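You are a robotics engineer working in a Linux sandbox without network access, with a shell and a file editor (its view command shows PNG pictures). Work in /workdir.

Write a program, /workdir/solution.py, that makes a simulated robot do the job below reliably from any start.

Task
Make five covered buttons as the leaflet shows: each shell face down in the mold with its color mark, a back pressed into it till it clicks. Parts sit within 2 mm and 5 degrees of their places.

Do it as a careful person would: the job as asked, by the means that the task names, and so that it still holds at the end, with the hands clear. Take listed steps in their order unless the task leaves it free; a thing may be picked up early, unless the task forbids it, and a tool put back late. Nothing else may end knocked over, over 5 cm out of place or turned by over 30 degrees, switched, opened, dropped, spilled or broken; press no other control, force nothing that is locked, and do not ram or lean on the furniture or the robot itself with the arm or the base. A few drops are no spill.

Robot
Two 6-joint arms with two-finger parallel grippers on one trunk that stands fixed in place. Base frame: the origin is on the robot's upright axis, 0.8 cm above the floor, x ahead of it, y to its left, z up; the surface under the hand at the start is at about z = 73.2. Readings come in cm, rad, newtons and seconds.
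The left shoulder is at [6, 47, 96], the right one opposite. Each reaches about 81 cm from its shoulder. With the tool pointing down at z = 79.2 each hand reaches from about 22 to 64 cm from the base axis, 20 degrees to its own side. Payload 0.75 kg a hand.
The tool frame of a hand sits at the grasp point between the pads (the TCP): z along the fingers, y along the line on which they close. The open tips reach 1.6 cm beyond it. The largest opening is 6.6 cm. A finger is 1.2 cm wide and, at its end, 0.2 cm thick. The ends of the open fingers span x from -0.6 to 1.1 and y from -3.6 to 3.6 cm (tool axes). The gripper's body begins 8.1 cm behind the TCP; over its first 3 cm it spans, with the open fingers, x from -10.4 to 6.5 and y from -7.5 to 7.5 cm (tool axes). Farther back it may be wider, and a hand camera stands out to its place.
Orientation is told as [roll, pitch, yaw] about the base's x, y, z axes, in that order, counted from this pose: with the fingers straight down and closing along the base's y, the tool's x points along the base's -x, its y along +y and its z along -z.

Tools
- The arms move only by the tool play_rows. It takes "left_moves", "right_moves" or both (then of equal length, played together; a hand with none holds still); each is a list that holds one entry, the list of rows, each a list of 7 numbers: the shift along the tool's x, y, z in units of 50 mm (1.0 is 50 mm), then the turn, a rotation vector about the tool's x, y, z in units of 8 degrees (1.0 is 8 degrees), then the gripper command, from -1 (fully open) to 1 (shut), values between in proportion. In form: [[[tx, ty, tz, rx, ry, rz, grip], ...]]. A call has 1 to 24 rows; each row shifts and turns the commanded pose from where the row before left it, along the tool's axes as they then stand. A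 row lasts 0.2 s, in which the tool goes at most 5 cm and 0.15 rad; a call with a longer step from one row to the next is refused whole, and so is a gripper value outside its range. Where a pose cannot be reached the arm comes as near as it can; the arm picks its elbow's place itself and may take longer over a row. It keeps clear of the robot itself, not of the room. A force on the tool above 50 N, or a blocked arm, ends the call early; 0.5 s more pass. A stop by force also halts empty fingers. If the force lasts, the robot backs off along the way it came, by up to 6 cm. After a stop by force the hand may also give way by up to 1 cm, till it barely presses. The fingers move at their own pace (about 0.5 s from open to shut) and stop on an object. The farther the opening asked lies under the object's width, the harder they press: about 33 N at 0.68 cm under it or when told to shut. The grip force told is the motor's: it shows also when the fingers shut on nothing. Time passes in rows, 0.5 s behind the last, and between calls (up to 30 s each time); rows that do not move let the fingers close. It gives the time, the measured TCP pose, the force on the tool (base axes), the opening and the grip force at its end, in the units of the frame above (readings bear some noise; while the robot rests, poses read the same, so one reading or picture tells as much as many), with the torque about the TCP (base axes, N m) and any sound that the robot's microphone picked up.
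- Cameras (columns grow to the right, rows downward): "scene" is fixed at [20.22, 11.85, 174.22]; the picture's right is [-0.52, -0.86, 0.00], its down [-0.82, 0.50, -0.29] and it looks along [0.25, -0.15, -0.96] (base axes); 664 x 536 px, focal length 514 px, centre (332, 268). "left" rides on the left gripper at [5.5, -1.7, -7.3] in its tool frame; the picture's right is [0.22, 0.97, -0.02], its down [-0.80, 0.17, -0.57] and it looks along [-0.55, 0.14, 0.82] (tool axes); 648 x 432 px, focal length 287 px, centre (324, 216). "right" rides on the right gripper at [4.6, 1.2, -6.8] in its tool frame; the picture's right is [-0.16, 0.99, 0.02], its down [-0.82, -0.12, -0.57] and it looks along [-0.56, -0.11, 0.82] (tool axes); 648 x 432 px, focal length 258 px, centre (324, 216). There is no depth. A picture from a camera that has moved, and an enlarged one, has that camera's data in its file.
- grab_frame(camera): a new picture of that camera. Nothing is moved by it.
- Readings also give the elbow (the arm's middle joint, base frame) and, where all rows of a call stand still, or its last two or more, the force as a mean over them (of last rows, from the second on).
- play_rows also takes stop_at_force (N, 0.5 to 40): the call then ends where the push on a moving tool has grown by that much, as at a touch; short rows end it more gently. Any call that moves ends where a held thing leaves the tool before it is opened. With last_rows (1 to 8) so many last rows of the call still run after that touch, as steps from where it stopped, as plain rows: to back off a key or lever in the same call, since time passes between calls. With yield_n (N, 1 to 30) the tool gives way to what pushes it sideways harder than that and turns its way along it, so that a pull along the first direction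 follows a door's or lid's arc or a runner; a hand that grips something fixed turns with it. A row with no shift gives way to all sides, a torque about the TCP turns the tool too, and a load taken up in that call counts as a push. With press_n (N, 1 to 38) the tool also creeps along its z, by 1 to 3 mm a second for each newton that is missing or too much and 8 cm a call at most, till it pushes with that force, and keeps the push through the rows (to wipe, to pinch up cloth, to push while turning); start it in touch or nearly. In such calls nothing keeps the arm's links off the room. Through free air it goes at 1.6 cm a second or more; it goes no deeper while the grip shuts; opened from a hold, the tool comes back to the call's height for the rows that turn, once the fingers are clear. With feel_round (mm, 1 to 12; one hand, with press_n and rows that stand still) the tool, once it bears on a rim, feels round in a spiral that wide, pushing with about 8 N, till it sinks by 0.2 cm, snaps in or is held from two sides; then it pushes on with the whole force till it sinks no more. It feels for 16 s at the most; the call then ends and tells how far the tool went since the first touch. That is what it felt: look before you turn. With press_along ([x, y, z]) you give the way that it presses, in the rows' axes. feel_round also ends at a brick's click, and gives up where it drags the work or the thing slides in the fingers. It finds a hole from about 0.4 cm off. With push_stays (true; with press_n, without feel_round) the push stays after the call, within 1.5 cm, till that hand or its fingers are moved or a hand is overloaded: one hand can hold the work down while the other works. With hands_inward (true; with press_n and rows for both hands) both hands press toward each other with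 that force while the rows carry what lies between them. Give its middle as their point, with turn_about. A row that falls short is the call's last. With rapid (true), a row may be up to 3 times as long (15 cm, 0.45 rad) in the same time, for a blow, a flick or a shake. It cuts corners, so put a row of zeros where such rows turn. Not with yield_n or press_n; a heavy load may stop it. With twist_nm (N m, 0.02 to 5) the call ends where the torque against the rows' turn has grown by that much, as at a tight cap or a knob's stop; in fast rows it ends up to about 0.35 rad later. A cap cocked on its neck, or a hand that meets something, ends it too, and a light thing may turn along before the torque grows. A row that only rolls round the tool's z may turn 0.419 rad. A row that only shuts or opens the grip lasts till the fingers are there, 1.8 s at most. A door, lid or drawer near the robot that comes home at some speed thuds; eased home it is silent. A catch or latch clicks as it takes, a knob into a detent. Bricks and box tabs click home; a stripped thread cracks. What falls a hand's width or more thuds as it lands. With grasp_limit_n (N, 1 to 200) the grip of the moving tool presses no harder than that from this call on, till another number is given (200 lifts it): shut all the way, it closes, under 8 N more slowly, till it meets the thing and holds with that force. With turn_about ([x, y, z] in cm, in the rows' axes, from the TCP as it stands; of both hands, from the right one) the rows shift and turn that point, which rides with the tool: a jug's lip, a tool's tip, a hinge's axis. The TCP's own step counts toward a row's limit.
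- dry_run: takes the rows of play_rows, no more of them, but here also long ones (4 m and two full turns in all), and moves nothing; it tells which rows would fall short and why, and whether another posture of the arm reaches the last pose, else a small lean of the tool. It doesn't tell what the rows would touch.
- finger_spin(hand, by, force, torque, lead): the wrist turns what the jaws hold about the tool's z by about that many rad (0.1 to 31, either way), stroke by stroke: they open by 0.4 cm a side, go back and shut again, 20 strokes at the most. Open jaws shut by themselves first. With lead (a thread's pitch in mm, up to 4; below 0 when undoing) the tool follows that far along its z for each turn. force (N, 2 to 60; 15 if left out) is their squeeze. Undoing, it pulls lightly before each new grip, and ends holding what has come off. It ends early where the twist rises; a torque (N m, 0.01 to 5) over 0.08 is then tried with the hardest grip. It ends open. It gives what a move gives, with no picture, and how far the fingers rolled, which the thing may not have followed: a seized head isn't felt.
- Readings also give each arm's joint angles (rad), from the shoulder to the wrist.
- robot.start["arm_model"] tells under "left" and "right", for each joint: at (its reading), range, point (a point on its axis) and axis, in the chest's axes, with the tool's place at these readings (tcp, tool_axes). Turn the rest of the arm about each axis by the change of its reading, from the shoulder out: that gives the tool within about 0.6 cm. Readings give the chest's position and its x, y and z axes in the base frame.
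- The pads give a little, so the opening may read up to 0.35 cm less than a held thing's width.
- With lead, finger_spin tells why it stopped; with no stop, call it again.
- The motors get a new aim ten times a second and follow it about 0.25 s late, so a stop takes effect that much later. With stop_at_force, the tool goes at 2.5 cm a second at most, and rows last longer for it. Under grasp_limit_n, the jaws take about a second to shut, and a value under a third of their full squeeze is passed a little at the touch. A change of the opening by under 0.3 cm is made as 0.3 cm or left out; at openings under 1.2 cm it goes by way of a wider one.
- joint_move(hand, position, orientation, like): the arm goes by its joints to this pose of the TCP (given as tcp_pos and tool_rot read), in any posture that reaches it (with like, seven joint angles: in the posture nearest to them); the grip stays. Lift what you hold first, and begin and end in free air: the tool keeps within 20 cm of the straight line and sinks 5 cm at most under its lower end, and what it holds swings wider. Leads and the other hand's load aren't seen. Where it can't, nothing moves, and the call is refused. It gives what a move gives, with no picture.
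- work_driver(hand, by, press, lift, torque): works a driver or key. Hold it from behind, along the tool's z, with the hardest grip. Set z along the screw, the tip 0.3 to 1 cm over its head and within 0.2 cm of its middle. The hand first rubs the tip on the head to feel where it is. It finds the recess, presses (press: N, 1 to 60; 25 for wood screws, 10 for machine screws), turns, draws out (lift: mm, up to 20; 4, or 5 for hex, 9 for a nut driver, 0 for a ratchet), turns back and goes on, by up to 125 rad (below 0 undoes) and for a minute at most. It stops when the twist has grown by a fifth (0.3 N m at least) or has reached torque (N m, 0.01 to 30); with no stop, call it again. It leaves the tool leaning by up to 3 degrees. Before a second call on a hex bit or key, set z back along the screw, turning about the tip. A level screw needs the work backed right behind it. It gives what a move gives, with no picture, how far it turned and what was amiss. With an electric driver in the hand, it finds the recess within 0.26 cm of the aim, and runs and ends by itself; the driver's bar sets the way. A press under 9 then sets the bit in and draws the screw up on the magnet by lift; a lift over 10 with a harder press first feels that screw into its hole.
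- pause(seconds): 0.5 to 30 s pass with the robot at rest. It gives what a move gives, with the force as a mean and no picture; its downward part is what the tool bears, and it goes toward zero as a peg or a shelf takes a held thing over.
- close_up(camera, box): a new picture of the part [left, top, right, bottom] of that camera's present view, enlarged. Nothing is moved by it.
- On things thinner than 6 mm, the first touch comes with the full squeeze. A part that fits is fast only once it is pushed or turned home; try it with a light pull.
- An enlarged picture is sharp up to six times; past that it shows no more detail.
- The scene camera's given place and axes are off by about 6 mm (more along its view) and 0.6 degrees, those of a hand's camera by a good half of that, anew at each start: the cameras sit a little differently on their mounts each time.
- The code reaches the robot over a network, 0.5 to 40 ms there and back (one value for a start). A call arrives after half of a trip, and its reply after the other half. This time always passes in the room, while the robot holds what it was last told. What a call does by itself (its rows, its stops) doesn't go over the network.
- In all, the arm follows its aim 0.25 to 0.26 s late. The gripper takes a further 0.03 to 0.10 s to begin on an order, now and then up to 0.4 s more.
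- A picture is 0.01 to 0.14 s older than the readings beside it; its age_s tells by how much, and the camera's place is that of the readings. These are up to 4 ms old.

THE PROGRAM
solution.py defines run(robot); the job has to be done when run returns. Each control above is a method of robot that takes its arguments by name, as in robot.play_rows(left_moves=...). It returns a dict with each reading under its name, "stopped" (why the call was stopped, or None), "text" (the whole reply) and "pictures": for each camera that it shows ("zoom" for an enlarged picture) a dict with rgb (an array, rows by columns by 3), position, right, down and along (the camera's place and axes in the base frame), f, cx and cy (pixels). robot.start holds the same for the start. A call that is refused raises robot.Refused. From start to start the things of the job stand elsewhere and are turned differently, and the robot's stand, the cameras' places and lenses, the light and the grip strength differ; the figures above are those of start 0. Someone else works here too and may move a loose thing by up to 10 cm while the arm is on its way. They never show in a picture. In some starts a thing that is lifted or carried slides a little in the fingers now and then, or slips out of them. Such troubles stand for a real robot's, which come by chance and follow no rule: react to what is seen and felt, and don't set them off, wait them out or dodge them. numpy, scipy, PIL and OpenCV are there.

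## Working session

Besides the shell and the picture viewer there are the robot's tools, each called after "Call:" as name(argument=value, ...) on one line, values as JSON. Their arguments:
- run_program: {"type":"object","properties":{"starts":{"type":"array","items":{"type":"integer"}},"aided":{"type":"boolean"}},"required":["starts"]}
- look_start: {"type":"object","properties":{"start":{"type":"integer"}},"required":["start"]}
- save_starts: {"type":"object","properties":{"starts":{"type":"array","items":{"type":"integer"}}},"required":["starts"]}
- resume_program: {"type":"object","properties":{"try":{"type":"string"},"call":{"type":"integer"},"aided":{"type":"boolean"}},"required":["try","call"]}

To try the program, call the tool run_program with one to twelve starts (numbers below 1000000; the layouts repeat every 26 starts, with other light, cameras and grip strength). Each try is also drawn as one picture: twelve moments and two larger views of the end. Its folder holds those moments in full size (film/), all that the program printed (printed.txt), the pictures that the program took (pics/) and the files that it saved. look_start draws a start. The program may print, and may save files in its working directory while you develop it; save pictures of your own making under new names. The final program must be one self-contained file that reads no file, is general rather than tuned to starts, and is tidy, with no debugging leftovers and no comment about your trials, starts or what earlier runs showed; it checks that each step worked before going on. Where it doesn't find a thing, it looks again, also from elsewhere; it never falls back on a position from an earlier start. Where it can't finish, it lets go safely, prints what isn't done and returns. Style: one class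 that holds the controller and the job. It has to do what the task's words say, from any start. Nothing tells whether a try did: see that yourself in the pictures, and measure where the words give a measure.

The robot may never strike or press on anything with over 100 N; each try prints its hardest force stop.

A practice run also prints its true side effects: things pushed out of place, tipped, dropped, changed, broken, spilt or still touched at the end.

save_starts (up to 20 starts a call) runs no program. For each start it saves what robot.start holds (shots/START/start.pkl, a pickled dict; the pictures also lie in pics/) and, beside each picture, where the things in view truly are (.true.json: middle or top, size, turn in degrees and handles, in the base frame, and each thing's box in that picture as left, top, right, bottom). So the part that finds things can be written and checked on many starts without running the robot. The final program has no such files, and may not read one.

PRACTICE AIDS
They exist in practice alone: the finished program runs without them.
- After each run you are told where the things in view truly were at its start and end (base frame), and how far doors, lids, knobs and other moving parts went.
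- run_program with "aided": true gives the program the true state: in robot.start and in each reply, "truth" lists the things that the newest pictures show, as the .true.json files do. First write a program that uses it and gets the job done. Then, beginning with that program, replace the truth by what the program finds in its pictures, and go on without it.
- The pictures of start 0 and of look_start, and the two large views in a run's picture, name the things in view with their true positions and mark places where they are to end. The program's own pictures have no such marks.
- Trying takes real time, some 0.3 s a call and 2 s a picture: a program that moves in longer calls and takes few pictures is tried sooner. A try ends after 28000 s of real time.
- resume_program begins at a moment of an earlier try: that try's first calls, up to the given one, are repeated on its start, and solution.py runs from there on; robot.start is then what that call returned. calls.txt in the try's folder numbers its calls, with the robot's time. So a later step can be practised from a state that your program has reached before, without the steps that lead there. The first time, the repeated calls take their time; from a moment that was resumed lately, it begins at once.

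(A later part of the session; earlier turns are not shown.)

```bash
cd /workdir && sed -n 1,520p solution.py
```

```text
"""Makes five covered buttons: shells into their molds, backs pressed into the shells.

Lengths are in cm and poses are 4 x 4 matrices. The world frame is the ruled cutting mat: z = 0 on
the mat, x and y along its lines. Every hand picture is registered to these lines, which keeps both
arms calibrated. The "hand" frame has the tool's axes and lies between the very tips of the fingers.
"""
from collections import Counter
from itertools import combinations, product
from types import SimpleNamespace as Record

import cv2
import numpy as np
from scipy import ndimage
from scipy.spatial.transform import Rotation

# The mat: the size of its cells, and its rough height, which the cameras refine
CELL, MAT_HEIGHT = 2.54, 74.0

# The robot
JOINTS = [0, 1, 3, 4, 5, 6]                 # the third of the seven readings is a fixed joint
FINE_JOINTS = [1, 3, 4]                     # shoulder and wrist make the last millimetres
LAG_RISING = np.array([.003, .007, .006, .003, .006, .005])         # command minus angle, by friction
LAG_FALLING = np.array([-.003, -.023, -.005, -.003, -.008, -.005])
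STIFFNESS = np.array([270, 270, 270, 70, 70, 70]) * 100.0           # N cm / rad
OPEN, TIP_BEYOND_TCP = 6.6, 1.6
GRIPPER_BODY = np.array([(x, side * y, -9.7) for x, y in ((6.5, 3), (2, 7.5), (-2, 7.5), (-10.4, 3.5))
                         for side in (-1, 1)])
# Points of the fingers, the gripper's body and the wrist, and how far ahead of the base the trunk keeps them
HAND_POINTS = np.array([(0, 4.1, -5), (0, -4.1, -5), (0, 2.4, -10.8), (0, -2.4, -10.8), (-5.9, 0, -26.6)])
TRUNK_FRONT = np.array([20.4, 20.4, 22.2, 22.2, 17.0])
# What an arm's readings may miss: joint offsets, a shift of the stand, a shift and a turn of the camera
ARM_DOUBT = np.diag([.04, .02, .02, .07, .05, .05] + [3, 3, 1.2] + [.3] * 3 + [.008] * 3) ** 2
BELIEVABLE = 6                              # standard deviations
DOWN = np.diag([-1.0, 1, -1, 1])
UP = np.array([0, 0, 1.0])

# The things at scale 1. Each has its origin in the middle of its rim's top; a back's x runs along its shank.
SHELL_RADIUS = {"small": 1.45, "medium": 1.9, "large": 2.4}
MOLDS = [("small", 11.2), ("medium", 6.2), ("large", 0.0), ("medium", -6.2), ("small", -11.2)]
MOLD_TOP, MOLD_DEPTH, MOLD_WALL, SHELL_HEIGHT, SHELL_DEPTH, DISC_HEIGHT = 2.9, 0.7, 0.456, 1.1, 0.35, 0.3
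DOME_FOOT = 0.62                            # the height of an overturned shell's outline
SHANK = np.array([1.3, 0.5, 1.0])
MARK = np.array([-4.15, 0, -0.7])           # a colour mark, from its mold
BLOCK_MIDDLE, BLOCK_HALF = np.array([-0.9, 0, -0.7]), np.array([4.5, 14.05])

# Working
CLEAR_HEIGHT = 6.6                          # the fingertips cross the table this high
PACE = 3.5                                  # cm a row
PATIENCE = 600                              # seconds for one part
TOUCH, HARDEST_PRESS = 10, 37               # N
PARK = (26, 35)                             # ahead of and beside the robot
CALIBRATION_STATIONS = [(32, 20, 24, 0, -10), (40, 25, 15, 30, 10), (38, 30, 20, -70, -20), (28, 12, 14, -45, 0),
                        (26, 20, 10, 0, 0)]
TRAY = (-3, 26)                             # ahead of and beside the block: where parts are looked for first
VIEWPOINTS = [(11, 27, 0), (2, 31, -80), (-4, 22, 0), (-4, 4, -30), (8, 5, -70), (3, 35, 70), (-15, 15, -20),
              (19, 30, 0)]                  # and where else, with the camera's yaw
DETOUR = 4                                  # planning costs: a stop on the mat,
END_GRIP, ASKEW = 25, 40                    # a shank held by its ends, or set out of line,
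BALKED = 10                                 # and a posture in which a step has failed
SURE = 0.5                                  # the share of its edges by which a part is known


class Mishap(Exception):
    """A step did not work out."""


def norm(v):
    return np.linalg.norm(v, axis=-1)


def unit(v):
    return v / (norm(v)[..., None] + 1e-12)


def pose(shift=(0, 0, 0), turn=(0, 0, 0)):
    """The pose with this position and rotation vector."""
    T = np.eye(4)
    T[:3, :3], T[:3, 3] = cv2.Rodrigues(np.array(turn, float))[0], shift
    return T


def turn_of(T):
    return Rotation.from_matrix(T[:3, :3]).as_rotvec()


def spin(angle):
    return pose(turn=(0, 0, angle))


def leaning(pitch):
    """A hand that points down, and ahead by this angle."""
    return pose(turn=(0, -pitch, 0)) @ DOWN


def inverse(T):
    return np.linalg.inv(T)


def apply(T, points):
    return np.asarray(points) @ T[:3, :3].T + T[:3, 3]


def nudged(T, step):
    """T shifted by step[:3] and turned about its own origin by step[3:], both in the outer axes."""
    moved = pose(turn=step[3:]) @ T
    moved[:3, 3] = T[:3, 3] + step[:3]
    return moved


def gap(A, B):
    """The step that nudges A into B."""
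    return np.r_[B[:3, 3] - A[:3, 3], turn_of(B[:3, :3] @ A[:3, :3].T)]


def apart(A, B):
    """The level distance between two poses."""
    return norm(A[:2, 3] - B[:2, 3])


def beside(points, T, half, radius):
    """The level distance of points from an upright box at pose T with these half sides and round corners."""
    return norm(np.maximum(np.abs(apply(inverse(T), points)[..., :2]) - half, 0)) - radius


def best_of(scored):
    return max(scored, key=lambda entry: entry[1])


def raised(T, height):
    return pose(UP * height) @ T


def drawn_back(hand, length):
    """The hand drawn up between the planes of its fingers."""
    return pose(length * unit(UP - hand[2, 1] * hand[:3, 1])) @ hand


def tilt_of(T):
    return np.arccos(np.clip(T[2, 2], -1, 1))


def yaw_of(T):
    return np.arctan2(T[1, 0], T[0, 0])


def angle_about(axis, a, b):
    return np.arctan2((np.cross(a, b) * axis).sum(axis=-1), (a * b).sum(axis=-1))


def project(view, points):
    local = apply(inverse(view.pose), points)
    return view.centre + view.f * local[..., :2] / np.maximum(local[..., 2:], 0.1)


def along_sight(view, T, height):
    """An upright pose at this height that is seen in the same place as T."""
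    eye = view.pose[:3, 3]
    return pose(eye + (T[:3, 3] - eye) * (height - eye[2]) / (T[2, 3] - eye[2]))


def robust_step(jacobian, residual, weight, width, damping=1e-6):
    """One Gauss-Newton step that disregards residuals far beyond the width."""
    weighted = jacobian.T * (weight / (1 + (residual / width) ** 2) ** 2)
    return -np.linalg.solve(weighted @ jacobian + damping * np.eye(len(weighted)), weighted @ residual)


# A shape is an array of edge samples, each a point, the edge's direction and a face that shows the edge.

def ring(radius, height, outward=0, count=48):
    """A circular edge that shows from above, from outside (outward 1) or from inside (-1)."""
    angle = np.linspace(0, 2 * np.pi, count, endpoint=False)
    radial = np.stack([np.cos(angle), np.sin(angle), 0 * angle], axis=1)
    face = outward * radial + UP * (not outward)
    return np.stack([radius * radial + height * UP, np.cross(UP, radial), face], axis=1)


def line(a, b, face, count=8):
    points = np.linspace(a, b, count + 2)[1:-1]
    return np.stack(np.broadcast_arrays(points, unit(np.subtract(b, a)), face), axis=1)


def placed(shape, T=np.eye(4), scale=1.0):
    shape = shape @ T[:3, :3].T
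    shape[:, 0] = shape[:, 0] * scale + T[:3, 3]
    return shape


def mold_outside(radius):
    return np.vstack([ring(radius + MOLD_WALL, -0.03), ring(radius + MOLD_WALL, -0.63, 1)])


def mold_inside(radius):
    return np.vstack([ring(radius + 0.178, 0), ring(radius + 0.058, -0.12), ring(radius + 0.045, -MOLD_DEPTH, -1)])


def shell_rings(radius):
    return np.vstack([ring(radius, -0.07), ring(radius - 0.16, 0), ring(radius - 0.26, -0.1),
                      ring(radius - 0.26, -SHELL_DEPTH, -1)])


def back_rings(radius):
    return np.vstack([ring(radius, -0.05), ring(radius - 0.05, 0), ring(radius - 0.205, 0), ring(0.8, 0),
                      ring(radius, -0.215, 1)])


def underside_rings(radius):
    return np.vstack([ring(radius - 0.085, 0), ring(radius, -0.085), ring(radius, -0.25, 1)])


def pleats_shape(radius):
    """The wavy edge of the cloth that is tucked into a shell."""
    angle = (np.arange(26)[:, None] + [-0.2, -0.07, 0.07, 0.2]).reshape(-1, 1) * np.pi / 13
    radial = np.hstack([np.cos(angle), np.sin(angle), 0 * angle])
    share = 0.62 + 0.04 * np.sin(13 * angle)
    run = unit(share * np.cross(UP, radial) + 0.52 * np.cos(13 * angle) * radial)
    past_wall = unit((radius * (1 - share) - 0.2) * UP - SHELL_DEPTH * radial)
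    return np.stack([radius * share * radial - SHELL_DEPTH * UP, run, past_wall], axis=1)


def shank_shape():
    x, y, z = SHANK * (0.5, 0.5, 1)
    edges = []
    for a, b in product((-1, 1), repeat=2):
        edges += [line((a * x, b * y, 0), (a * x, b * y, z - 0.2), face) for face in ((a, 0, 0), (0, b, 0))]
        edges.append(line((0, b * y, z), (a * (x - 0.2), b * y, z), UP))
        edges.append(line((0, b * y, 0), (a * x, b * y, 0), (0, b, 0), 4))
    return np.vstack(edges)


def finger_corners(side, width, length):
    """A fingertip's corners, indexed by tip or root, inner or outer face, far or camera's side."""
    tip = np.array([[(x, side * (width / 2 + y), 0) for x in (-0.5, 0.5)] for y in (0, 0.14)])
    taper = np.array([[(x, side * y, -1) for x in (-0.37, 0.19)] for y in (0.1, 0.44)])
    return np.stack([tip, tip + length * taper])


def fingers_shape(width):
    edges = []
    for side in (-1, 1):
        tip, root = finger_corners(side, width, 1.2)
        edges += [line(tip[0, 0], tip[0, 1], -UP), line(tip[0, 0], root[0, 0], -UP), line(tip[1, 1], root[1, 1], -UP)]
    return np.vstack(edges)


# Turns about the vertical, and tilts away from it, that are tried in planning and in recognising.
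SPINS = np.array([spin(k * np.pi / 12) for k in range(24)])
LEANS = [np.eye(4)] + [pose(turn=(tilt * np.cos(way), tilt * np.sin(way), 0))
                       for tilt, count in ((0.3, 6), (0.55, 12), (0.75, 14), (0.93, 16))
                       for way in np.arange(count) * 2 * np.pi / count]


class ButtonMaker:
    """Controls the two arms, finds the things with the hands' cameras, and does the job."""

    def __init__(self, robot):
        self.robot, self.reading, self.clicked = robot, robot.start, False
        self.random, self.scale = np.random.default_rng(0), 1.0
        self.base, self.arms, self.block, self.home = None, [], None, None
        self.molds = [Record(size=size, along=along, mark=None, shell=None, back=None, done=False)
                      for size, along in MOLDS]
        self.mishaps = 0
        self.loose, self.bad_spots, self.disturbed, self.last_seen = [], [], False, None

    # ------------------------------------------------------------------ arms

    def make_arm(self, name):
        """An arm's kinematic model, its camera's mount and its state."""
        start = self.robot.start
        model, chest = start["arm_model"][name], np.array(start["chest position"])
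        arm = Record(name=name, side=1 if name == "left" else -1,
                     opening=OPEN, load=None, parked=False, sag=0, balked=[],
                     zero=np.array(model["at"])[JOINTS], limits=np.array(model["range"])[JOINTS],
                     points=np.array(model["point"])[JOINTS] + chest, axes=unit(np.array(model["axis"])[JOINTS]),
                     tool=pose(model["tcp"] + chest, turn_of(np.array(model["tool_axes"]).T)))
        view = self.as_view(start["pictures"][name])
        arm.mount, arm.half_view = inverse(arm.tool) @ view.pose, np.arctan(view.centre[1] / view.f)
        arm.eye = pose((0, 0, -TIP_BEYOND_TCP)) @ arm.mount
        arm.error, arm.doubt, arm.seen_at = np.zeros(15), ARM_DOUBT, arm.zero
        self.adopt_reading(arm)
        return arm

    def other(self, arm):
        return self.arms[arm is self.arms[0]]

    @staticmethod
    def forward(arm, q):
        """The tool's pose as the robot reckons it, and its Jacobian."""
        T, axes, points = np.eye(4), np.empty((6, 3)), np.empty((6, 3))
        for i in range(6):
            axes[i], points[i] = T[:3, :3] @ arm.axes[i], apply(T, arm.points[i])
            T = T @ pose(turn=arm.axes[i] * (q[i] - arm.zero[i]))
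            T[:3, 3] = points[i] - T[:3, :3] @ arm.points[i]
        T = T @ arm.tool
        return T, np.vstack([np.cross(axes, T[:3, 3] - points).T, axes.T])

    def true_forward(self, arm, q):
        """The hand's calibrated pose on the mat, and its Jacobian."""
        tool, J = self.forward(arm, q + arm.error[:6])
        tool = pose(arm.error[6:9]) @ self.base @ tool
        hand = tool @ nudged(arm.mount, arm.error[9:]) @ inverse(arm.eye)
        shifts, turns = self.base[:3, :3] @ J[:3], self.base[:3, :3] @ J[3:]
        return hand, np.vstack([shifts + np.cross(turns.T, hand[:3, 3] - tool[:3, 3]).T, turns])

    @staticmethod
    def solve(forward, arm, goal, q):
        """Joint angles near q for the goal, and by how much they miss it."""
        scale = np.array([1, 1, 1, 20, 20, 20.0])
        for _ in range(25):
            T, J = forward(arm, q)
            miss, J = gap(T, goal) * scale, J * scale[:, None]
            if norm(miss) < 1e-3:
                break
            step = np.linalg.solve(J.T @ J + (0.01 + norm(miss)) * np.eye(6), J.T @ miss)
            q = q + step / max(1, np.abs(step).max() / 0.4)
        return q, norm(miss)

    def read_tool(self, arm):
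        turn = Rotation.from_euler("xyz", self.reading[arm.name + "_tool_rot"]).as_rotvec()
        return pose(self.reading[arm.name + "_tcp_pos"], turn) @ DOWN

    def joints(self, arm, tool=None):
        """The joint angles, refined by the finer reading of the tool's pose."""
        rough = np.array(self.reading[arm.name + "_joint angles"])[JOINTS]
        return self.solve(self.forward, arm, self.read_tool(arm) if tool is None else tool, rough)[0]

    def hand(self, arm):
        return self.true_forward(arm, self.joints(arm))[0]

    def width(self, arm):
        return self.reading[arm.name + "_gripper_width"]

    def pressure(self, arm):
        return self.reading[arm.name + "_contact_force"][2]

    def adopt_reading(self, arm):
        """After a stop the commanded pose is the measured one."""
        arm.sent, arm.aim = self.read_tool(arm), self.joints(arm)

    @staticmethod
    def angles(arm, tools):
        """The angles between the links, with the elbow up, for any array of tool poses."""
        upper, fore, hand = norm(np.diff(np.vstack([arm.points[[1, 2, 4]], arm.tool[:3, 3]]), axis=0))
        closing, pointing, tcp = np.moveaxis(tools[..., :3, 1:], -1, 0)
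        out = tcp - hand * pointing - arm.points[1]
        span, bearing = norm(out), np.arctan2(out[..., 1], out[..., 0])
        slope = np.arcsin(out[..., 2] / span)
        rise, fall = (np.arccos(np.clip((a * a + span * span - b * b) / (2 * a * span), -1, 1))
                      for a, b in ((upper, fore), (fore, upper)))
        ahead = unit(out * (1, 1, 0))
        forearm = ahead * np.cos(slope - fall)[..., None] + UP * np.sin(slope - fall)[..., None]
        hinge = unit(np.cross(forearm, pointing))
        return np.stack([-arm.side * bearing, -slope - rise, rise + fall,
                         -arm.side * angle_about(forearm, np.cross(UP, ahead), hinge),
                         angle_about(hinge, forearm, pointing),
                         -arm.side * angle_about(pointing, hinge, closing)], axis=-1)

    @staticmethod
    def room(arm, q):
        """How far the joints are from their limits."""
        return np.minimum(q - arm.limits[:, 0], arm.limits[:, 1] - q).min(axis=-1)

    def postures(self, arm, hands):
        """Joint angles for any array of hand poses, and by how much they stay within their ranges."""
        tools = inverse(pose(arm.error[6:9]) @ self.base) @ hands @ arm.eye @ inverse(nudged(arm.mount, arm.error[9:]))
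        angles = self.angles(arm, tools) - arm.error[:6]
        q = angles + arm.zero - self.angles(arm, arm.tool)
        return q, np.minimum.reduce([self.room(arm, q), angles[..., 2] - 0.2, q[..., 4] - 0.25])

    def play(self, arm, aims, rest=1):
        """Sends the arm through these commanded joint angles, a row each. False if it was stopped."""
        way = [arm.aim]
        for aim in list(aims) + [aims[-1]] * rest:
            step = gap(self.forward(arm, way[-1])[0], self.forward(arm, aim)[0])
            way.extend(np.linspace(way[-1], aim, int(max(norm(step[:3]) / 4.7, norm(step[3:]) / 0.141)) + 2)[1:])
        for first in range(1, len(way), 24):
            rows, sent = [], arm.sent
            for aim in way[first:first + 24]:
                tool = self.forward(arm, aim)[0]
                step, sent = inverse(sent) @ tool, tool
                row = np.r_[step[:3, 3] / 5, turn_of(step) / np.radians(8), 1 - 2 * arm.opening / OPEN]
                rows.append(np.round(row, 7).tolist())
            self.reading = self.robot.play_rows(**{arm.name + "_moves": [rows]})
            arm.sent, arm.aim = sent, aim
            self.clicked |= any(sound in self.reading["text"].partition("heard")[2] for sound in ("snap", "click"))
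            if self.reading["stopped"]:
                self.adopt_reading(arm)
                return False
            if "out of reach" in self.reading["text"]:
                arm.balked.append(way[-1])
                self.renew_command(arm)
                return False
        return True

    def renew_command(self, arm):
        """Commands a known pose, a little above the hand, after rows have fallen short."""
        try:
            tool = raised(self.read_tool(arm), 1)
            self.reading = self.robot.joint_move(hand=arm.name, position=tool[:3, 3].tolist(),
                                                 orientation=list(self.reading[arm.name + "_tool_rot"]),
                                                 like=list(self.reading[arm.name + "_joint angles"]))
            arm.sent, arm.aim = tool, self.joints(arm, tool)
        except self.robot.Refused:
            self.adopt_reading(arm)

    def glide(self, arm, aim, pace, rest=1):
        """Takes the command along a straight line to the aim, by pace cm a row at most."""
        begin, end = arm.sent[:3, 3], self.forward(arm, aim)[0][:3, 3]
        count = int(norm(end - begin) / pace) + 1
        while True:
            shares = np.linspace(0, 1, count + 1)[:, None]
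            seeds = arm.aim + shares * (aim - arm.aim)
            tools = [self.forward(arm, q)[0] for q in seeds]
            widest = max(norm(gap(a, b)[3:]) for a, b in zip(tools, tools[1:]))
            if widest < 0.14:
                break
            count = int(count * widest / 0.14) + 1
        for tool, share in zip(tools, shares):
            tool[:3, 3] = begin + share * (end - begin)
        way = [self.solve(self.forward, arm, tool, q) + (q,) for tool, q in zip(tools[1:-1], seeds[1:-1])]
        straight = all(miss < 0.05 and self.room(arm, exact) > 0 for exact, miss, _ in way)
        return self.play(arm, [exact if straight else q for exact, _, q in way] + [aim], rest)

    def level_way(self, arm, begin, end):
        """Joint angles, a row each, for a straight way on which the hand turns about the vertical; or None."""
        turn = yaw_of(end @ inverse(begin))
        lean = gap(spin(turn) @ begin, end)[3:]
        shift = end[:3, 3] - begin[:3, 3]
        for turn in (turn, turn - np.copysign(2 * np.pi, turn)):
            count = int(max(norm(shift) / PACE, (abs(turn) + norm(lean)) / 0.11)) + 1
            hands = [pose(begin[:3, 3] + share * shift) @ spin((share - 1) * turn) @ pose(turn=(share - 1) * lean)
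                     @ pose(turn=turn_of(end)) for share in np.linspace(0, 1, count + 1)]
            q, room = self.postures(arm, np.array(hands))
            if room[1:].min() > -0.03 and np.abs(np.diff(q, axis=0)).max() < 0.5:
                return q[1:]
        return None

    def lead(self, arm):
        """How far the command lies below the hand, as an angle of the shoulder."""
        q = self.joints(arm)
        lifts = self.forward(arm, q)[1][2]
        return lifts @ (arm.aim - q) / lifts[1]

    def note_sag(self, arm, before):
        """Learns from a move up or down how far the shoulder sags."""
        shift = gap(before, self.hand(arm))
        if abs(shift[2]) > max(0.1, 0.7 * norm(shift[:2])):
            usual = LAG_RISING[1] if shift[2] < 0 else LAG_FALLING[1] - .004
            arm.sag = np.clip(self.lead(arm) - usual, -.025, min(arm.sag + .004, .005))

    def move(self, arm, hand, rest=1):
        """Moves the hand to a pose, leading each joint by its friction."""
        goal, room = self.postures(arm, hand)
        if room < -0.12:
            raise Mishap(f"the {arm.name} arm cannot reach that far")
        goal, q, before = self.solve(self.true_forward, arm, hand, goal)[0], self.joints(arm), self.hand(arm)
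        aim = goal + np.clip(arm.aim - q + 4 * (goal - q), LAG_FALLING, LAG_RISING)
        aim[1] += arm.sag
        way = self.level_way(arm, before, hand)
        if way is None or len(way) < 3:
            arrived = self.glide(arm, aim, PACE, rest)
        else:
            arrived = self.play(arm, way + np.linspace(arm.aim - q, aim - way[-1], len(way) + 1)[1:], rest)
        if not arrived:
            raise Mishap(f"the {arm.name} arm did not get there: {self.reading['stopped'] or 'out of reach'}")
        self.note_sag(arm, before)

    def settle(self, arm, hand, sideways, vertical, tries=10):
        """Brings the fingertips the last millimetres to a pose, asking less with each try. False if it fails."""
        for count in range(tries + 1):
            now, J = self.true_forward(arm, self.joints(arm))
            miss = hand[:3, 3] - now[:3, 3]
            near = max(norm(miss[:2]) / sideways, abs(miss[2]) / vertical) < 1 + count / 8
            if near or count == tries or miss[2] < 0 and self.pressure(arm) > TOUCH:
                return near
            step = np.zeros(6)
            step[FINE_JOINTS] = 0.8 * np.linalg.solve(J[:3, FINE_JOINTS], miss)
            lead = self.lead(arm) - arm.sag
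            if abs(step[1] * J[2, 1]) < vertical / 2:
                step[1] = 0
            elif step[1] > 0:
                step[1] += max(0, LAG_RISING[1] - .003 - lead)
            else:
                step[1] += min(-.002, LAG_FALLING[1] - lead)
            if not self.glide(arm, arm.aim + step, 0.6, rest=0):
                return False
            self.note_sag(arm, now)

    def grip(self, arm, opening, rows=2):
        arm.opening = float(np.clip(opening, 0, OPEN))
        return self.play(arm, [arm.aim], rows - 1)

    # ------------------------------------------------------------------ cameras and the mat

    @staticmethod
    def as_view(picture):
        axes = np.stack([picture["right"], picture["down"], picture["along"]], axis=1)
        return Record(rgb=np.asarray(picture["rgb"]), pose=pose(picture["position"], turn_of(axes)),
                      f=picture["f"], centre=np.array([picture["cx"], picture["cy"]]) - 0.5,
                      registered=False, hidden=None, slopes=None, fields={})

    @staticmethod
    def mat_lines(view):
        """Points on light, straight lines on green: their rays, line planes and weights."""
        red, green, blue = cv2.split(cv2.GaussianBlur(view.rgb.astype(np.float32), (0, 0), 2))
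        mat = (green > 1.1 * red + 2) & (green > 0.8 * blue) & (green > 30)
        mat = cv2.erode(mat.astype(np.uint8), np.ones((5, 5)), borderValue=0) > 0
        light = np.log(view.rgb.mean(axis=2, dtype=np.float32) + 15)
        gx, gy, xx, xy, yy = (ndimage.gaussian_filter(light, 1.4, order=order)[mat]
                              for order in ((0, 1), (1, 0), (0, 2), (1, 1), (2, 0)))
        spread = np.hypot((xx - yy) / 2, xy)
        bold = spread - (xx + yy) / 2
        across = np.exp(0.5j * np.arctan2(-2 * xy, yy - xx))
        offset = (gx * across.real + gy * across.imag) / np.maximum(bold, 1e-9)
        ridge = (bold > 0.006) & (np.abs(2 * spread - bold) < 0.4 * bold) & (np.abs(offset) < 0.65)
        mat[mat] = ridge
        piece = ndimage.label(mat, np.ones((3, 3)))[0][mat] - 1
        length = np.bincount(piece)[piece]

        def piece_mean(z):
            return (np.bincount(piece, z.real) + 1j * np.bincount(piece, z.imag))[piece] / length
```

Call:
run_program(starts=[220,221,222,223,224,225,226,227,228,229,230,231])

```text
start 220: the program ran to its end; ended at 462 s after 457 calls; force stops 0; side effects: none; picture: runs/041_start220/film.png
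truly, at the start (base frame, cm): mold block middle [49.1, 4.9, 75.1], turned -93.0 degrees; button shell middle [56.6, 32.8, 75.9], turned -93.0 degrees; button shell middle [47.9, 25.1, 75.9], turned -93.0 degrees; button shell middle [64.1, 27.5, 75.9], turned -93.0 degrees; button shell middle [48.4, 33.3, 75.9], turned -93.0 degrees; button shell middle [56.1, 24.7, 75.9], turned -93.0 degrees; small button back middle [46.9, -33.2, 75.4], turned -2.0 degrees; medium button back middle [42.2, -23.2, 75.4], turned 30.0 degrees; large button back middle [62.1, -24.0, 75.4], turned -115.0 degrees; medium button back middle [40.9, -27.7, 75.4], turned 87.0 degrees; small button back middle [53.7, -31.5, 75.4], turned 49.0 degrees; backs board middle [53.3, -25.5, 74.3], turned -100.0 degrees; shell board middle [56.1, 31.0, 74.6], turned -93.0 degrees
truly, at the end (base frame, cm): mold block middle [49.1, 4.8, 75.1], turned -93.0 degrees; button shell middle [50.4, 15.2, 76.4], turned -88.0 degrees; button shell middle [50.3, 10.5, 76.4], turned -108.0 degrees; button shell middle [49.8, 4.8, 76.4], turned -123.0 degrees; button shell middle [49.5, -1.0, 76.4], turned 173.0 degrees; button shell middle [49.3, -5.6, 76.4], turned 175.0 degrees; small button back middle [49.3, -5.6, 77.1], turned 87.0 degrees; medium button back middle [50.3, 10.5, 77.1], turned 88.0 degrees; large button back middle [49.8, 4.8, 77.1], turned -93.0 degrees; medium button back middle [49.5, -1.0, 77.1], turned 87.0 degrees; small button back middle [50.4, 15.2, 77.1], turned 87.0 degrees; backs board middle [53.3, -25.5, 74.3], turned -100.0 degrees; shell board middle [56.1, 31.0, 74.6], turned -93.0 degrees; folded yellow t-shirt middle [56.2, 60.1, 76.9], turned -92.0 degrees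; folded yellow t-shirt middle [57.3, 60.4, 74.8], turned -95.0 degrees
All five buttons are made.

start 221: the program ran to its end; ended at 499 s after 478 calls; force stops 0; side effects: none; picture: runs/041_start221/film.png
truly, at the start (base frame, cm): mold block middle [48.3, 1.0, 75.3], turned -82.0 degrees; button shell middle [50.1, 29.9, 76.0], turned -82.0 degrees; button shell middle [43.2, 20.6, 76.0], turned -82.0 degrees; button shell middle [58.5, 26.1, 76.0], turned -82.0 degrees; button shell middle [42.1, 28.7, 76.0], turned -82.0 degrees; button shell middle [51.3, 21.7, 76.0], turned -82.0 degrees; small button back middle [49.1, -33.1, 75.5], turned 48.0 degrees; medium button back middle [59.0, -33.6, 75.5], turned 43.0 degrees; large button back middle [64.9, -20.5, 75.5], turned -97.0 degrees; medium button back middle [42.6, -19.4, 74.5], turned 117.0 degrees; small button back middle [71.4, -24.2, 74.5], turned -172.0 degrees; backs board middle [57.5, -24.5, 74.4], turned -82.0 degrees; shell board middle [50.0, 28.0, 74.7], turned -82.0 degrees
truly, at the end (base frame, cm): mold block middle [48.3, 1.0, 75.3], turned -82.0 degrees; button shell middle [47.5, 12.3, 76.7], turned -102.0 degrees; button shell middle [48.2, 7.4, 76.7], turned -80.0 degrees; button shell middle [49.0, 1.1, 76.7], turned -117.0 degrees; button shell middle [50.0, -5.1, 76.7], turned -8.0 degrees; button shell middle [50.7, -10.1, 76.7], turned -133.0 degrees; small button back middle [50.7, -10.1, 77.5], turned 98.0 degrees; medium button back middle [50.0, -5.1, 77.5], turned 99.0 degrees; large button back middle [49.0, 1.1, 77.5], turned -83.0 degrees; medium button back middle [48.2, 7.4, 77.5], turned 98.0 degrees; small button back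 middle [47.5, 12.3, 77.5], turned -82.0 degrees; shell board middle [50.0, 28.0, 74.7], turned -82.0 degrees; folded yellow t-shirt middle [44.4, 56.5, 77.0], turned -81.0 degrees; folded yellow t-shirt middle [45.4, 57.1, 74.9], turned -83.0 degrees; backs board middle [57.5, -24.5, 74.4], turned -82.0 degrees
Trying again: a small shell is not where it was
All five buttons are made.

start 222: the program ran to its end; ended at 522 s after 479 calls; force stops 0; side effects: none; picture: runs/041_start222/film.png
truly, at the start (base frame, cm): mold block middle [43.7, -3.7, 75.8], turned -83.0 degrees; button shell middle [47.8, 25.2, 76.5], turned -83.0 degrees; button shell middle [40.1, 16.7, 76.5], turned -83.0 degrees; button shell middle [56.6, 21.7, 76.5], turned -83.0 degrees; button shell middle [39.3, 24.2, 76.5], turned -83.0 degrees; button shell middle [48.7, 17.7, 76.5], turned -83.0 degrees; small button back middle [59.0, -37.4, 76.0], turned 131.0 degrees; medium button back middle [45.4, -35.1, 76.0], turned 116.0 degrees; large button back middle [61.5, -25.4, 76.0], turned -98.0 degrees; medium button back middle [42.6, -26.4, 76.0], turned 130.0 degrees; small button back middle [57.3, -33.2, 76.0], turned -105.0 degrees; shell board middle [47.6, 23.5, 75.2], turned -83.0 degrees; backs board middle [53.8, -29.2, 74.9], turned -83.0 degrees; button leaflet middle [77.5, -4.9, 88.4], turned -85.0 degrees
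truly, at the end (base frame, cm): mold block middle [43.7, -3.7, 75.8], turned -83.0 degrees; button shell middle [43.2, 7.0, 77.0], turned -87.0 degrees; button shell middle [43.7, 2.3, 77.0], turned -98.0 degrees; button shell middle [44.5, -3.6, 77.0], turned -103.0 degrees; button shell middle [45.2, -9.4, 77.0], turned 6.0 degrees; button shell middle [45.8, -14.0, 77.0], turned -153.0 degrees; small button back middle [45.8, -14.0, 77.8], turned -83.0 degrees; medium button back middle [45.2, -9.4, 77.8], turned -82.0 degrees; large button back middle [44.5, -3.6, 77.8], turned -83.0 degrees; medium button back middle [43.7, 2.3, 77.8], turned -83.0 degrees; small button back middle [43.2, 7.0, 77.8], turned -83.0 degrees; folded yellow t-shirt middle [42.8, 52.1, 77.6], turned -82.0 degrees; shell board middle [47.6, 23.5, 75.2], turned -83.0 degrees; folded yellow t-shirt middle [43.7, 52.7, 75.4], turned -85.0 degrees; backs board middle [53.8, -29.2, 74.9], turned -83.0 degrees
Trying again: a small back is not where it was
All five buttons are made.

start 223: the program ran to its end; ended at 554 s after 525 calls; force stops 0; side effects: none; picture: runs/041_start223/film.png
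truly, at the start (base frame, cm): mold block middle [55.4, 4.1, 74.9], turned -86.0 degrees; button shell middle [59.1, 32.8, 75.7], turned -86.0 degrees; button shell middle [50.9, 24.1, 75.7], turned -86.0 degrees; button shell middle [68.0, 28.7, 75.7], turned -86.0 degrees; button shell middle [50.5, 32.9, 75.7], turned -91.0 degrees; button shell middle [59.7, 24.8, 75.7], turned -86.0 degrees; small button back middle [48.5, -14.4, 74.1], turned 166.0 degrees; medium button back middle [54.3, -29.4, 75.1], turned 178.0 degrees; large button back middle [66.0, -30.2, 75.1], turned 56.0 degrees; medium button back middle [55.8, -16.0, 75.1], turned -76.0 degrees; small button back middle [53.4, -25.6, 75.1], turned 134.0 degrees; shell board middle [58.8, 31.0, 74.4], turned -86.0 degrees; backs board middle [63.9, -21.2, 74.0], turned -86.0 degrees
truly, at the end (base frame, cm): mold block middle [55.4, 4.1, 74.9], turned -86.0 degrees; button shell middle [55.3, 14.6, 76.1], turned -91.0 degrees; button shell middle [55.6, 9.9, 76.1], turned -52.0 degrees; button shell middle [56.1, 4.3, 76.1], turned -103.0 degrees; button shell middle [56.6, -1.6, 76.1], turned 136.0 degrees; button shell middle [56.9, -6.1, 76.1], turned -129.0 degrees; small button back middle [55.3, 14.6, 76.9], turned -85.0 degrees; medium button back middle [56.6, -1.6, 76.9], turned 96.0 degrees; large button back middle [56.1, 4.3, 76.9], turned 95.0 degrees; medium button back middle [55.6, 9.9, 76.9], turned -85.0 degrees; small button back middle [56.9, -6.1, 76.9], turned 94.0 degrees; shell board middle [58.8, 31.0, 74.4], turned -86.0 degrees; folded yellow t-shirt middle [55.1, 59.8, 76.6], turned -84.0 degrees; folded yellow t-shirt middle [56.0, 60.3, 74.5], turned -87.0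 degrees; backs board middle [63.9, -21.2, 74.0], turned -86.0 degrees
All five buttons are made.

start 224: the program ran to its end; ended at 2976 s after 2508 calls; force stops 0; side effects: none; picture: runs/041_start224/film.png
truly, at the start (base frame, cm): mold block middle [52.8, -0.6, 76.4], turned -93.0 degrees; button shell middle [60.2, 27.3, 77.1], turned -93.0 degrees; button shell middle [51.4, 19.9, 77.1], turned -93.0 degrees; button shell middle [67.9, 22.2, 77.1], turned -93.0 degrees; button shell middle [51.8, 27.7, 77.1], turned -93.0 degrees; button shell middle [59.8, 19.5, 77.1], turned -93.0 degrees; small button back middle [43.1, -23.9, 75.5], turned 172.0 degrees; medium button back middle [53.6, -37.8, 76.1], turned -79.0 degrees; large button back middle [65.2, -25.0, 76.5], turned -108.0 degrees; medium button back middle [49.2, -21.2, 76.5], turned -83.0 degrees; small button back middle [62.6, -35.8, 76.5], turned -57.0 degrees; backs board middle [56.8, -27.4, 75.3], turned -93.0 degrees; shell board middle [59.7, 25.5, 75.7], turned -93.0 degrees
truly, at the end (base frame, cm): mold block middle [52.8, -0.6, 76.4], turned -93.0 degrees; button shell middle [55.2, 20.2, 76.5], turned 94.0 degrees; button shell middle [53.9, 5.9, 77.7], turned -88.0 degrees; button shell middle [61.8, 2.7, 75.4], turned -130.0 degrees; button shell middle [53.2, -7.2, 77.7], turned -147.0 degrees; button shell middle [52.9, -12.5, 77.7], turned -145.0 degrees; small button back middle [52.9, -12.5, 78.6], turned -93.0 degrees; medium button back middle [53.2, -7.2, 78.6], turned 87.0 degrees; large button back middle [65.2, -25.0, 76.5], turned -108.0 degrees; medium button back middle [53.9, 5.9, 78.6], turned -91.0 degrees; small button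 back middle [62.6, -35.8, 76.5], turned -57.0 degrees; backs board middle [56.8, -27.4, 75.3], turned -93.0 degrees; shell board middle [59.7, 25.5, 75.7], turned -93.0 degrees; folded yellow t-shirt middle [59.8, 54.6, 78.0], turned -92.0 degrees; folded yellow t-shirt middle [60.8, 55.0, 75.8], turned -95.0 degrees
Trying again: the left arm did not get there: stopped in row 5 (left hand): the held thing left the tool; the commanded pose is now the measured one
Trying again: a small shell slipped out of the fingers
Trying again: a small shell is not to be found
Trying again: a small shell is not to be found
Trying again: a small shell is not to be found
Giving up: a small shell does not get to its seat
Trying again: the left arm did not get there: stopped in row 8 (left hand): the held thing left the tool; the commanded pose is now the measured one
Trying again: a large shell slipped out of the fingers
Trying again: a large shell seems to lie out of reach
Trying again: a large shell seems to lie out of reach
Trying again: a large shell seems to lie out of reach
Trying again: a large shell seems to lie out of reach
Trying again: a large shell seems to lie out of reach
Trying again: a large shell seems to lie out of reach
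Trying again: a large shell seems to lie out of reach
Giving up: a large shell does not get to its seat
Trying again: a small shell is not to be found
Trying again: a small shell is not to be found
Trying again: a small shell is not to be found
Trying again: a small shell is not to be found
Giving up: a small shell does not get to its seat
Trying again: a large shell seems to lie out of reach
Trying again: a large shell seems to lie out of reach
Trying again: a large shell seems to lie out of reach
Trying again: a large shell seems to lie out of reach
Trying again: a large shell seems to lie out of reach
Trying again: a large shell seems to lie out of reach
Trying again: a large shell seems to lie out of reach
Trying again: a large shell seems to lie out of reach
Giving up: a large shell does not get to its seat
Not done: a small button lacks its shell and its back.
Not done: a large button lacks its shell and its back.

start 225: the program ran to its end; ended at 523 s after 516 calls; force stops 0; side effects: none; picture: runs/041_start225/film.png
truly, at the start (base frame, cm): mold block middle [46.8, 0.9, 74.6], turned -85.0 degrees; button shell middle [50.2, 29.5, 75.3], turned -85.0 degrees; button shell middle [42.3, 21.3, 75.3], turned -85.0 degrees; button shell middle [58.7, 25.8, 75.3], turned -85.0 degrees; button shell middle [41.6, 28.8, 75.3], turned -85.0 degrees; button shell middle [50.8, 22.0, 75.3], turned -85.0 degrees; small button back middle [44.8, -32.7, 74.8], turned -113.0 degrees; medium button back middle [67.3, -13.8, 73.8], turned -9.0 degrees; large button back middle [57.6, -30.8, 74.8], turned -163.0 degrees; medium button back middle [45.8, -20.2, 74.8], turned -70.0 degrees; small button back middle [43.1, -24.9, 74.8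], turned 81.0 degrees; backs board middle [54.2, -24.6, 73.7], turned -80.0 degrees; shell board middle [49.9, 27.8, 74.0], turned -85.0 degrees
truly, at the end (base frame, cm): mold block middle [46.7, 0.9, 74.6], turned -85.0 degrees; button shell middle [46.5, 12.1, 75.9], turned -102.0 degrees; button shell middle [47.0, 7.1, 75.9], turned -97.0 degrees; button shell middle [47.5, 1.0, 75.9], turned -116.0 degrees; button shell middle [48.1, -5.1, 75.9], turned -23.0 degrees; button shell middle [48.5, -10.2, 75.9], turned -154.0 degrees; small button back middle [48.5, -10.2, 76.8], turned -85.0 degrees; medium button back middle [48.1, -5.1, 76.8], turned 97.0 degrees; large button back middle [47.5, 1.0, 76.8], turned -84.0 degrees; medium button back middle [47.0, 7.1, 76.8], turned -85.0 degrees; small button back middle [46.5, 12.1, 76.8], turned 94.0 degrees; shell board middle [49.9, 27.8, 74.0], turned -85.0 degrees; folded yellow t-shirt middle [45.8, 56.6, 76.3], turned -84.0 degrees; backs board middle [54.2, -24.6, 73.7], turned -80.0 degrees; folded yellow t-shirt middle [46.8, 57.1, 74.2], turned -86.0 degrees
Trying again: a small back is not where it was
All five buttons are made.

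start 226: the program ran to its end; ended at 481 s after 482 calls; force stops 0; side effects: none; picture: runs/041_start226/film.png
truly, at the start (base frame, cm): mold block middle [48.0, -11.1, 76.3], turned -104.0 degrees; button shell middle [60.6, 15.1, 77.0], turned -104.0 degrees; button shell middle [50.6, 8.7, 77.0], turned -104.0 degrees; button shell middle [66.9, 8.2, 77.0], turned -104.0 degrees; button shell middle [52.6, 17.1, 77.0], turned 49.0 degrees; button shell middle [58.5, 6.7, 77.0], turned -104.0 degrees; small button back middle [36.6, -32.9, 76.5], turned -4.0 degrees; medium button back middle [48.8, -32.5, 76.5], turned -79.0 degrees; large button back middle [39.9, -45.2, 76.5], turned -7.0 degrees; medium button back middle [37.3, -28.6, 76.5], turned -33.0 degrees; small button back middle [43.1, -45.8, 76.5], turned -62.0 degrees; folded yellow t-shirt middle [65.3, 41.9, 78.1], turned -103.0 degrees; folded yellow t-shirt middle [66.3, 42.0, 76.0], turned -105.0 degrees; backs board middle [47.0, -38.1, 75.5], turned -104.0 degrees
truly, at the end (base frame, cm): mold block middle [48.0, -11.1, 76.3], turned -104.0 degrees; button shell middle [51.2, -1.2, 77.5], turned -122.0 degrees; button shell middle [50.1, -5.7, 77.5], turned -132.0 degrees; button shell middle [48.7, -11.3, 77.5], turned -115.0 degrees; button shell middle [47.3, -16.9, 77.5], turned -17.0 degrees; button shell middle [46.2, -21.3, 77.5], turned 154.0 degrees; small button back middle [51.2, -1.2, 78.3], turned -104.0 degrees; medium button back middle [47.3, -16.9, 78.3], turned -104.0 degrees; large button back middle [48.7, -11.3, 78.3], turned 77.0 degrees; medium button back middle [50.1, -5.7, 78.3], turned 76.0 degrees; small button back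 middle [46.2, -21.3, 78.3], turned 74.0 degrees; backs board middle [47.0, -38.1, 75.5], turned -104.0 degrees; folded yellow t-shirt middle [65.3, 41.9, 78.1], turned -103.0 degrees; shell board middle [59.7, 13.3, 75.7], turned -104.0 degrees; folded yellow t-shirt middle [66.3, 42.0, 76.0], turned -105.0 degrees
Trying again: the right arm did not get there: stopped in row 14 (right hand): the held thing left the tool; the commanded pose is now the measured one
Trying again: a large back slipped out of the fingers
All five buttons are made.

start 227: the program ran to its end; ended at 500 s after 478 calls; force stops 0; side effects: none; picture: runs/041_start227/film.png
truly, at the start (base frame, cm): mold block middle [43.5, 8.4, 74.7], turned -81.0 degrees; button shell middle [44.9, 37.3, 75.4], turned -81.0 degrees; button shell middle [38.4, 27.8, 75.4], turned -81.0 degrees; button shell middle [53.2, 33.5, 75.4], turned -81.0 degrees; button shell middle [37.1, 36.1, 75.4], turned -81.0 degrees; button shell middle [46.2, 29.1, 75.4], turned -81.0 degrees; small button back middle [50.8, -24.5, 74.9], turned -19.0 degrees; medium button back middle [52.5, -11.0, 74.9], turned -56.0 degrees; large button back middle [59.1, -21.4, 74.9], turned 172.0 degrees; medium button back middle [42.4, -14.4, 74.9], turned 76.0 degrees; small button back middle [66.5, -13.3, 73.9], turned -155.0 degrees; shell board middle [44.8, 35.4, 74.1], turned -81.0 degrees; backs board middle [53.0, -17.0, 73.8], turned -81.0 degrees
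truly, at the end (base frame, cm): mold block middle [43.5, 8.4, 74.7], turned -81.0 degrees; button shell middle [42.6, 18.7, 75.9], turned -91.0 degrees; button shell middle [43.3, 14.2, 75.9], turned -96.0 degrees; button shell middle [44.2, 8.5, 75.9], turned -117.0 degrees; button shell middle [45.1, 2.8, 75.9], turned -180.0 degrees; button shell middle [45.9, -1.7, 75.9], turned -166.0 degrees; small button back middle [45.9, -1.7, 76.7], turned 99.0 degrees; medium button back middle [43.3, 14.2, 76.7], turned 99.0 degrees; large button back middle [44.2, 8.5, 76.7], turned -81.0 degrees; medium button back middle [45.1, 2.8, 76.7], turned 99.0 degrees; small button back middle [42.6, 18.7, 76.7], turned -81.0 degrees; shell board middle [44.8, 35.4, 74.1], turned -81.0 degrees; folded yellow t-shirt middle [38.9, 63.8, 76.4], turned -80.0 degrees; backs board middle [53.0, -17.0, 73.8], turned -81.0 degrees; folded yellow t-shirt middle [39.8, 64.4, 74.3], turned -82.0 degrees
All five buttons are made.

start 228: the program ran to its end; ended at 479 s after 453 calls; force stops 0; side effects: none; picture: runs/041_start228/film.png
truly, at the start (base frame, cm): mold block middle [46.6, 0.4, 75.9], turned -95.0 degrees; button shell middle [55.2, 28.0, 76.6], turned -95.0 degrees; button shell middle [46.1, 20.9, 76.6], turned -95.0 degrees; button shell middle [62.6, 22.6, 76.6], turned -95.0 degrees; button shell middle [46.9, 28.8, 76.6], turned -95.0 degrees; button shell middle [54.4, 20.1, 76.6], turned -95.0 degrees; small button back middle [41.8, -27.5, 76.0], turned -95.0 degrees; medium button back middle [47.3, -33.7, 76.0], turned 113.0 degrees; large button back middle [53.4, -35.4, 76.0], turned 43.0 degrees; medium button back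 middle [37.5, -31.6, 76.0], turned 11.0 degrees; small button back middle [40.3, -20.8, 76.0], turned -37.0 degrees; backs board middle [49.6, -26.5, 74.8], turned -95.0 degrees; shell board middle [54.6, 26.3, 75.2], turned -95.0 degrees
truly, at the end (base frame, cm): mold block middle [46.6, 0.4, 75.9], turned -95.0 degrees; button shell middle [48.6, 12.1, 77.3], turned -115.0 degrees; button shell middle [48.0, 6.8, 77.3], turned -100.0 degrees; button shell middle [47.4, 0.4, 77.3], turned -130.0 degrees; button shell middle [46.8, -6.2, 77.3], turned 167.0 degrees; button shell middle [46.3, -11.5, 77.3], turned -53.0 degrees; small button back middle [46.3, -11.5, 78.2], turned -96.0 degrees; medium button back middle [46.8, -6.2, 78.2], turned -96.0 degrees; large button back middle [47.4, 0.4, 78.2], turned 84.0 degrees; medium button back middle [48.0, 6.8, 78.2], turned -97.0 degrees; small button back middle [48.6, 12.1, 78.2], turned 85.0 degrees; backs board middle [49.6, -26.5, 74.8], turned -95.0 degrees; shell board middle [54.6, 26.3, 75.2], turned -95.0 degrees; folded yellow t-shirt middle [55.8, 55.3, 77.5], turned -94.0 degrees; folded yellow t-shirt middle [56.9, 55.7, 75.3], turned -97.0 degrees
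All five buttons are made.

start 229: the program ran to its end; ended at 583 s after 562 calls; force stops 0; side effects: none; picture: runs/041_start229/film.png
truly, at the start (base frame, cm): mold block middle [55.6, -3.3, 76.3], turned -82.0 degrees; button shell middle [57.4, 25.5, 77.0], turned -82.0 degrees; button shell middle [50.8, 16.3, 77.0], turned -82.0 degrees; button shell middle [65.5, 21.7, 77.0], turned -82.0 degrees; button shell middle [49.6, 24.4, 77.0], turned -82.0 degrees; button shell middle [58.6, 17.4, 77.0], turned -82.0 degrees; small button back middle [55.8, -28.5, 76.4], turned -106.0 degrees; medium button back middle [72.7, -36.9, 76.4], turned 29.0 degrees; large button back middle [55.6, -36.1, 76.4], turned -67.0 degrees; medium button back middle [65.0, -38.6, 76.4], turned -81.0 degrees; small button back middle [56.0, -20.1, 76.4], turned 94.0 degrees; shell board middle [57.3, 23.7, 75.7], turned -82.0 degrees
truly, at the end (base frame, cm): mold block middle [55.6, -3.4, 76.3], turned -82.0 degrees; button shell middle [54.8, 7.1, 77.5], turned -85.0 degrees; button shell middle [55.6, 2.5, 77.5], turned -53.0 degrees; button shell middle [56.4, -3.2, 77.5], turned -88.0 degrees; button shell middle [57.1, -9.1, 77.5], turned -134.0 degrees; button shell middle [57.8, -13.7, 77.5], turned -128.0 degrees; small button back middle [57.8, -13.7, 78.3], turned -83.0 degrees; medium button back middle [57.1, -9.1, 78.3], turned 98.0 degrees; large button back middle [56.4, -3.2, 78.3], turned -81.0 degrees; medium button back middle [55.6, 2.5, 78.3], turned 98.0 degrees; small button back middle [54.8, 7.1, 78.3], turned 98.0 degrees; folded yellow t-shirt middle [51.7, 52.2, 78.0], turned -81.0 degrees; folded yellow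 t-shirt middle [52.7, 52.7, 75.9], turned -83.0 degrees; shell board middle [57.3, 23.7, 75.7], turned -82.0 degrees; backs board middle [66.1, -29.3, 75.4], turned -88.0 degrees
Trying again: a large back does not show clearly in the fingers
All five buttons are made.

start 230: the program ran to its end; ended at 479 s after 478 calls; force stops 0; side effects: none; picture: runs/041_start230/film.png
truly, at the start (base frame, cm): mold block middle [44.0, 6.2, 74.8], turned -88.0 degrees; button shell middle [49.1, 34.6, 75.7], turned -88.0 degrees; button shell middle [41.6, 26.7, 75.7], turned -88.0 degrees; button shell middle [56.6, 30.2, 75.7], turned -88.0 degrees; button shell middle [41.4, 34.4, 75.7], turned -88.0 degrees; button shell middle [49.3, 26.9, 75.7], turned -88.0 degrees; small button back middle [44.1, -28.1, 75.0], turned 73.0 degrees; medium button back middle [53.8, -29.5, 75.0], turned -128.0 degrees; large button back middle [36.0, -15.3, 74.1], turned -168.0 degrees; medium button back middle [61.3, -24.8, 75.0], turned -148.0 degrees; small button back middle [39.8, -28.0, 75.0], turned -62.0 degrees; backs board middle [50.4, -20.6, 73.9], turned -87.0 degrees; shell board middle [48.8, 32.8, 74.3], turned -88.0 degrees
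truly, at the end (base frame, cm): mold block middle [44.0, 6.2, 74.8], turned -88.0 degrees; button shell middle [44.5, 17.2, 76.1], turned -110.0 degrees; button shell middle [44.6, 12.4, 76.1], turned -105.0 degrees; button shell middle [44.8, 6.2, 76.1], turned -110.0 degrees; button shell middle [45.0, 0.1, 76.1], turned 163.0 degrees; button shell middle [45.1, -4.8, 76.1], turned -171.0 degrees; small button back middle [44.5, 17.2, 77.0], turned 90.0 degrees; medium button back middle [45.0, 0.1, 77.0], turned -89.0 degrees; large button back middle [44.8, 6.2, 77.0], turned 91.0 degrees; medium button back middle [44.6, 12.4, 77.0], turned -90.0 degrees; small button back middle [45.1, -4.8, 77.0], turned -90.0 degrees; shell board middle [48.8, 32.8, 74.3], turned -88.0 degrees; backs board middle [50.4, -20.6, 73.9], turned -87.0 degrees; folded yellow t-shirt middle [46.5, 61.8, 76.5], turned -87.0 degrees; folded yellow t-shirt middle [47.5, 62.2, 74.4], turned -90.0 degrees
All five buttons are made.

start 231: the program ran to its end; ended at 487 s after 467 calls; force stops 0; side effects: none; picture: runs/041_start231/film.png
truly, at the start (base frame, cm): mold block middle [46.4, 3.1, 74.6], turned -90.0 degrees; button shell middle [52.2, 31.5, 75.4], turned -90.0 degrees; button shell middle [43.9, 23.0, 75.4], turned -90.0 degrees; button shell middle [60.2, 26.5, 75.4], turned -90.0 degrees; button shell middle [43.9, 31.5, 75.4], turned -90.0 degrees; button shell middle [52.3, 23.1, 75.4], turned -90.0 degrees; small button back middle [45.8, -29.9, 74.7], turned -57.0 degrees; medium button back middle [52.4, -17.6, 74.7], turned -65.0 degrees; large button back middle [60.9, -31.9, 74.7], turned 1.0 degrees; medium button back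 middle [42.2, -18.4, 74.7], turned -152.0 degrees; small button back middle [40.7, -33.4, 74.3], turned -146.0 degrees; backs board middle [52.0, -23.4, 73.5], turned -90.0 degrees
truly, at the end (base frame, cm): mold block middle [46.4, 3.1, 74.6], turned -90.0 degrees; button shell middle [47.3, 15.1, 76.0], turned -109.0 degrees; button shell middle [47.3, 9.7, 76.0], turned -98.0 degrees; button shell middle [47.3, 3.0, 76.0], turned -109.0 degrees; button shell middle [47.4, -3.5, 76.0], turned -8.0 degrees; button shell middle [47.3, -8.9, 76.0], turned -25.0 degrees; small button back middle [47.3, 15.1, 76.9], turned 90.0 degrees; medium button back middle [47.3, 9.7, 76.9], turned -91.0 degrees; large button back middle [47.3, 3.0, 76.9], turned 90.0 degrees; medium button back middle [47.4, -3.5, 76.9], turned -90.0 degrees; small button back middle [47.3, -8.9, 76.9], turned 90.0 degrees; shell board middle [51.9, 29.6, 73.9], turned -90.0 degrees; backs board middle [52.0, -23.4, 73.5], turned -90.0 degrees; folded yellow t-shirt middle [50.3, 58.6, 76.2], turned -89.0 degrees; folded yellow t-shirt middle [51.3, 59.0, 74.1], turned -91.0 degrees
All five buttons are made.
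```

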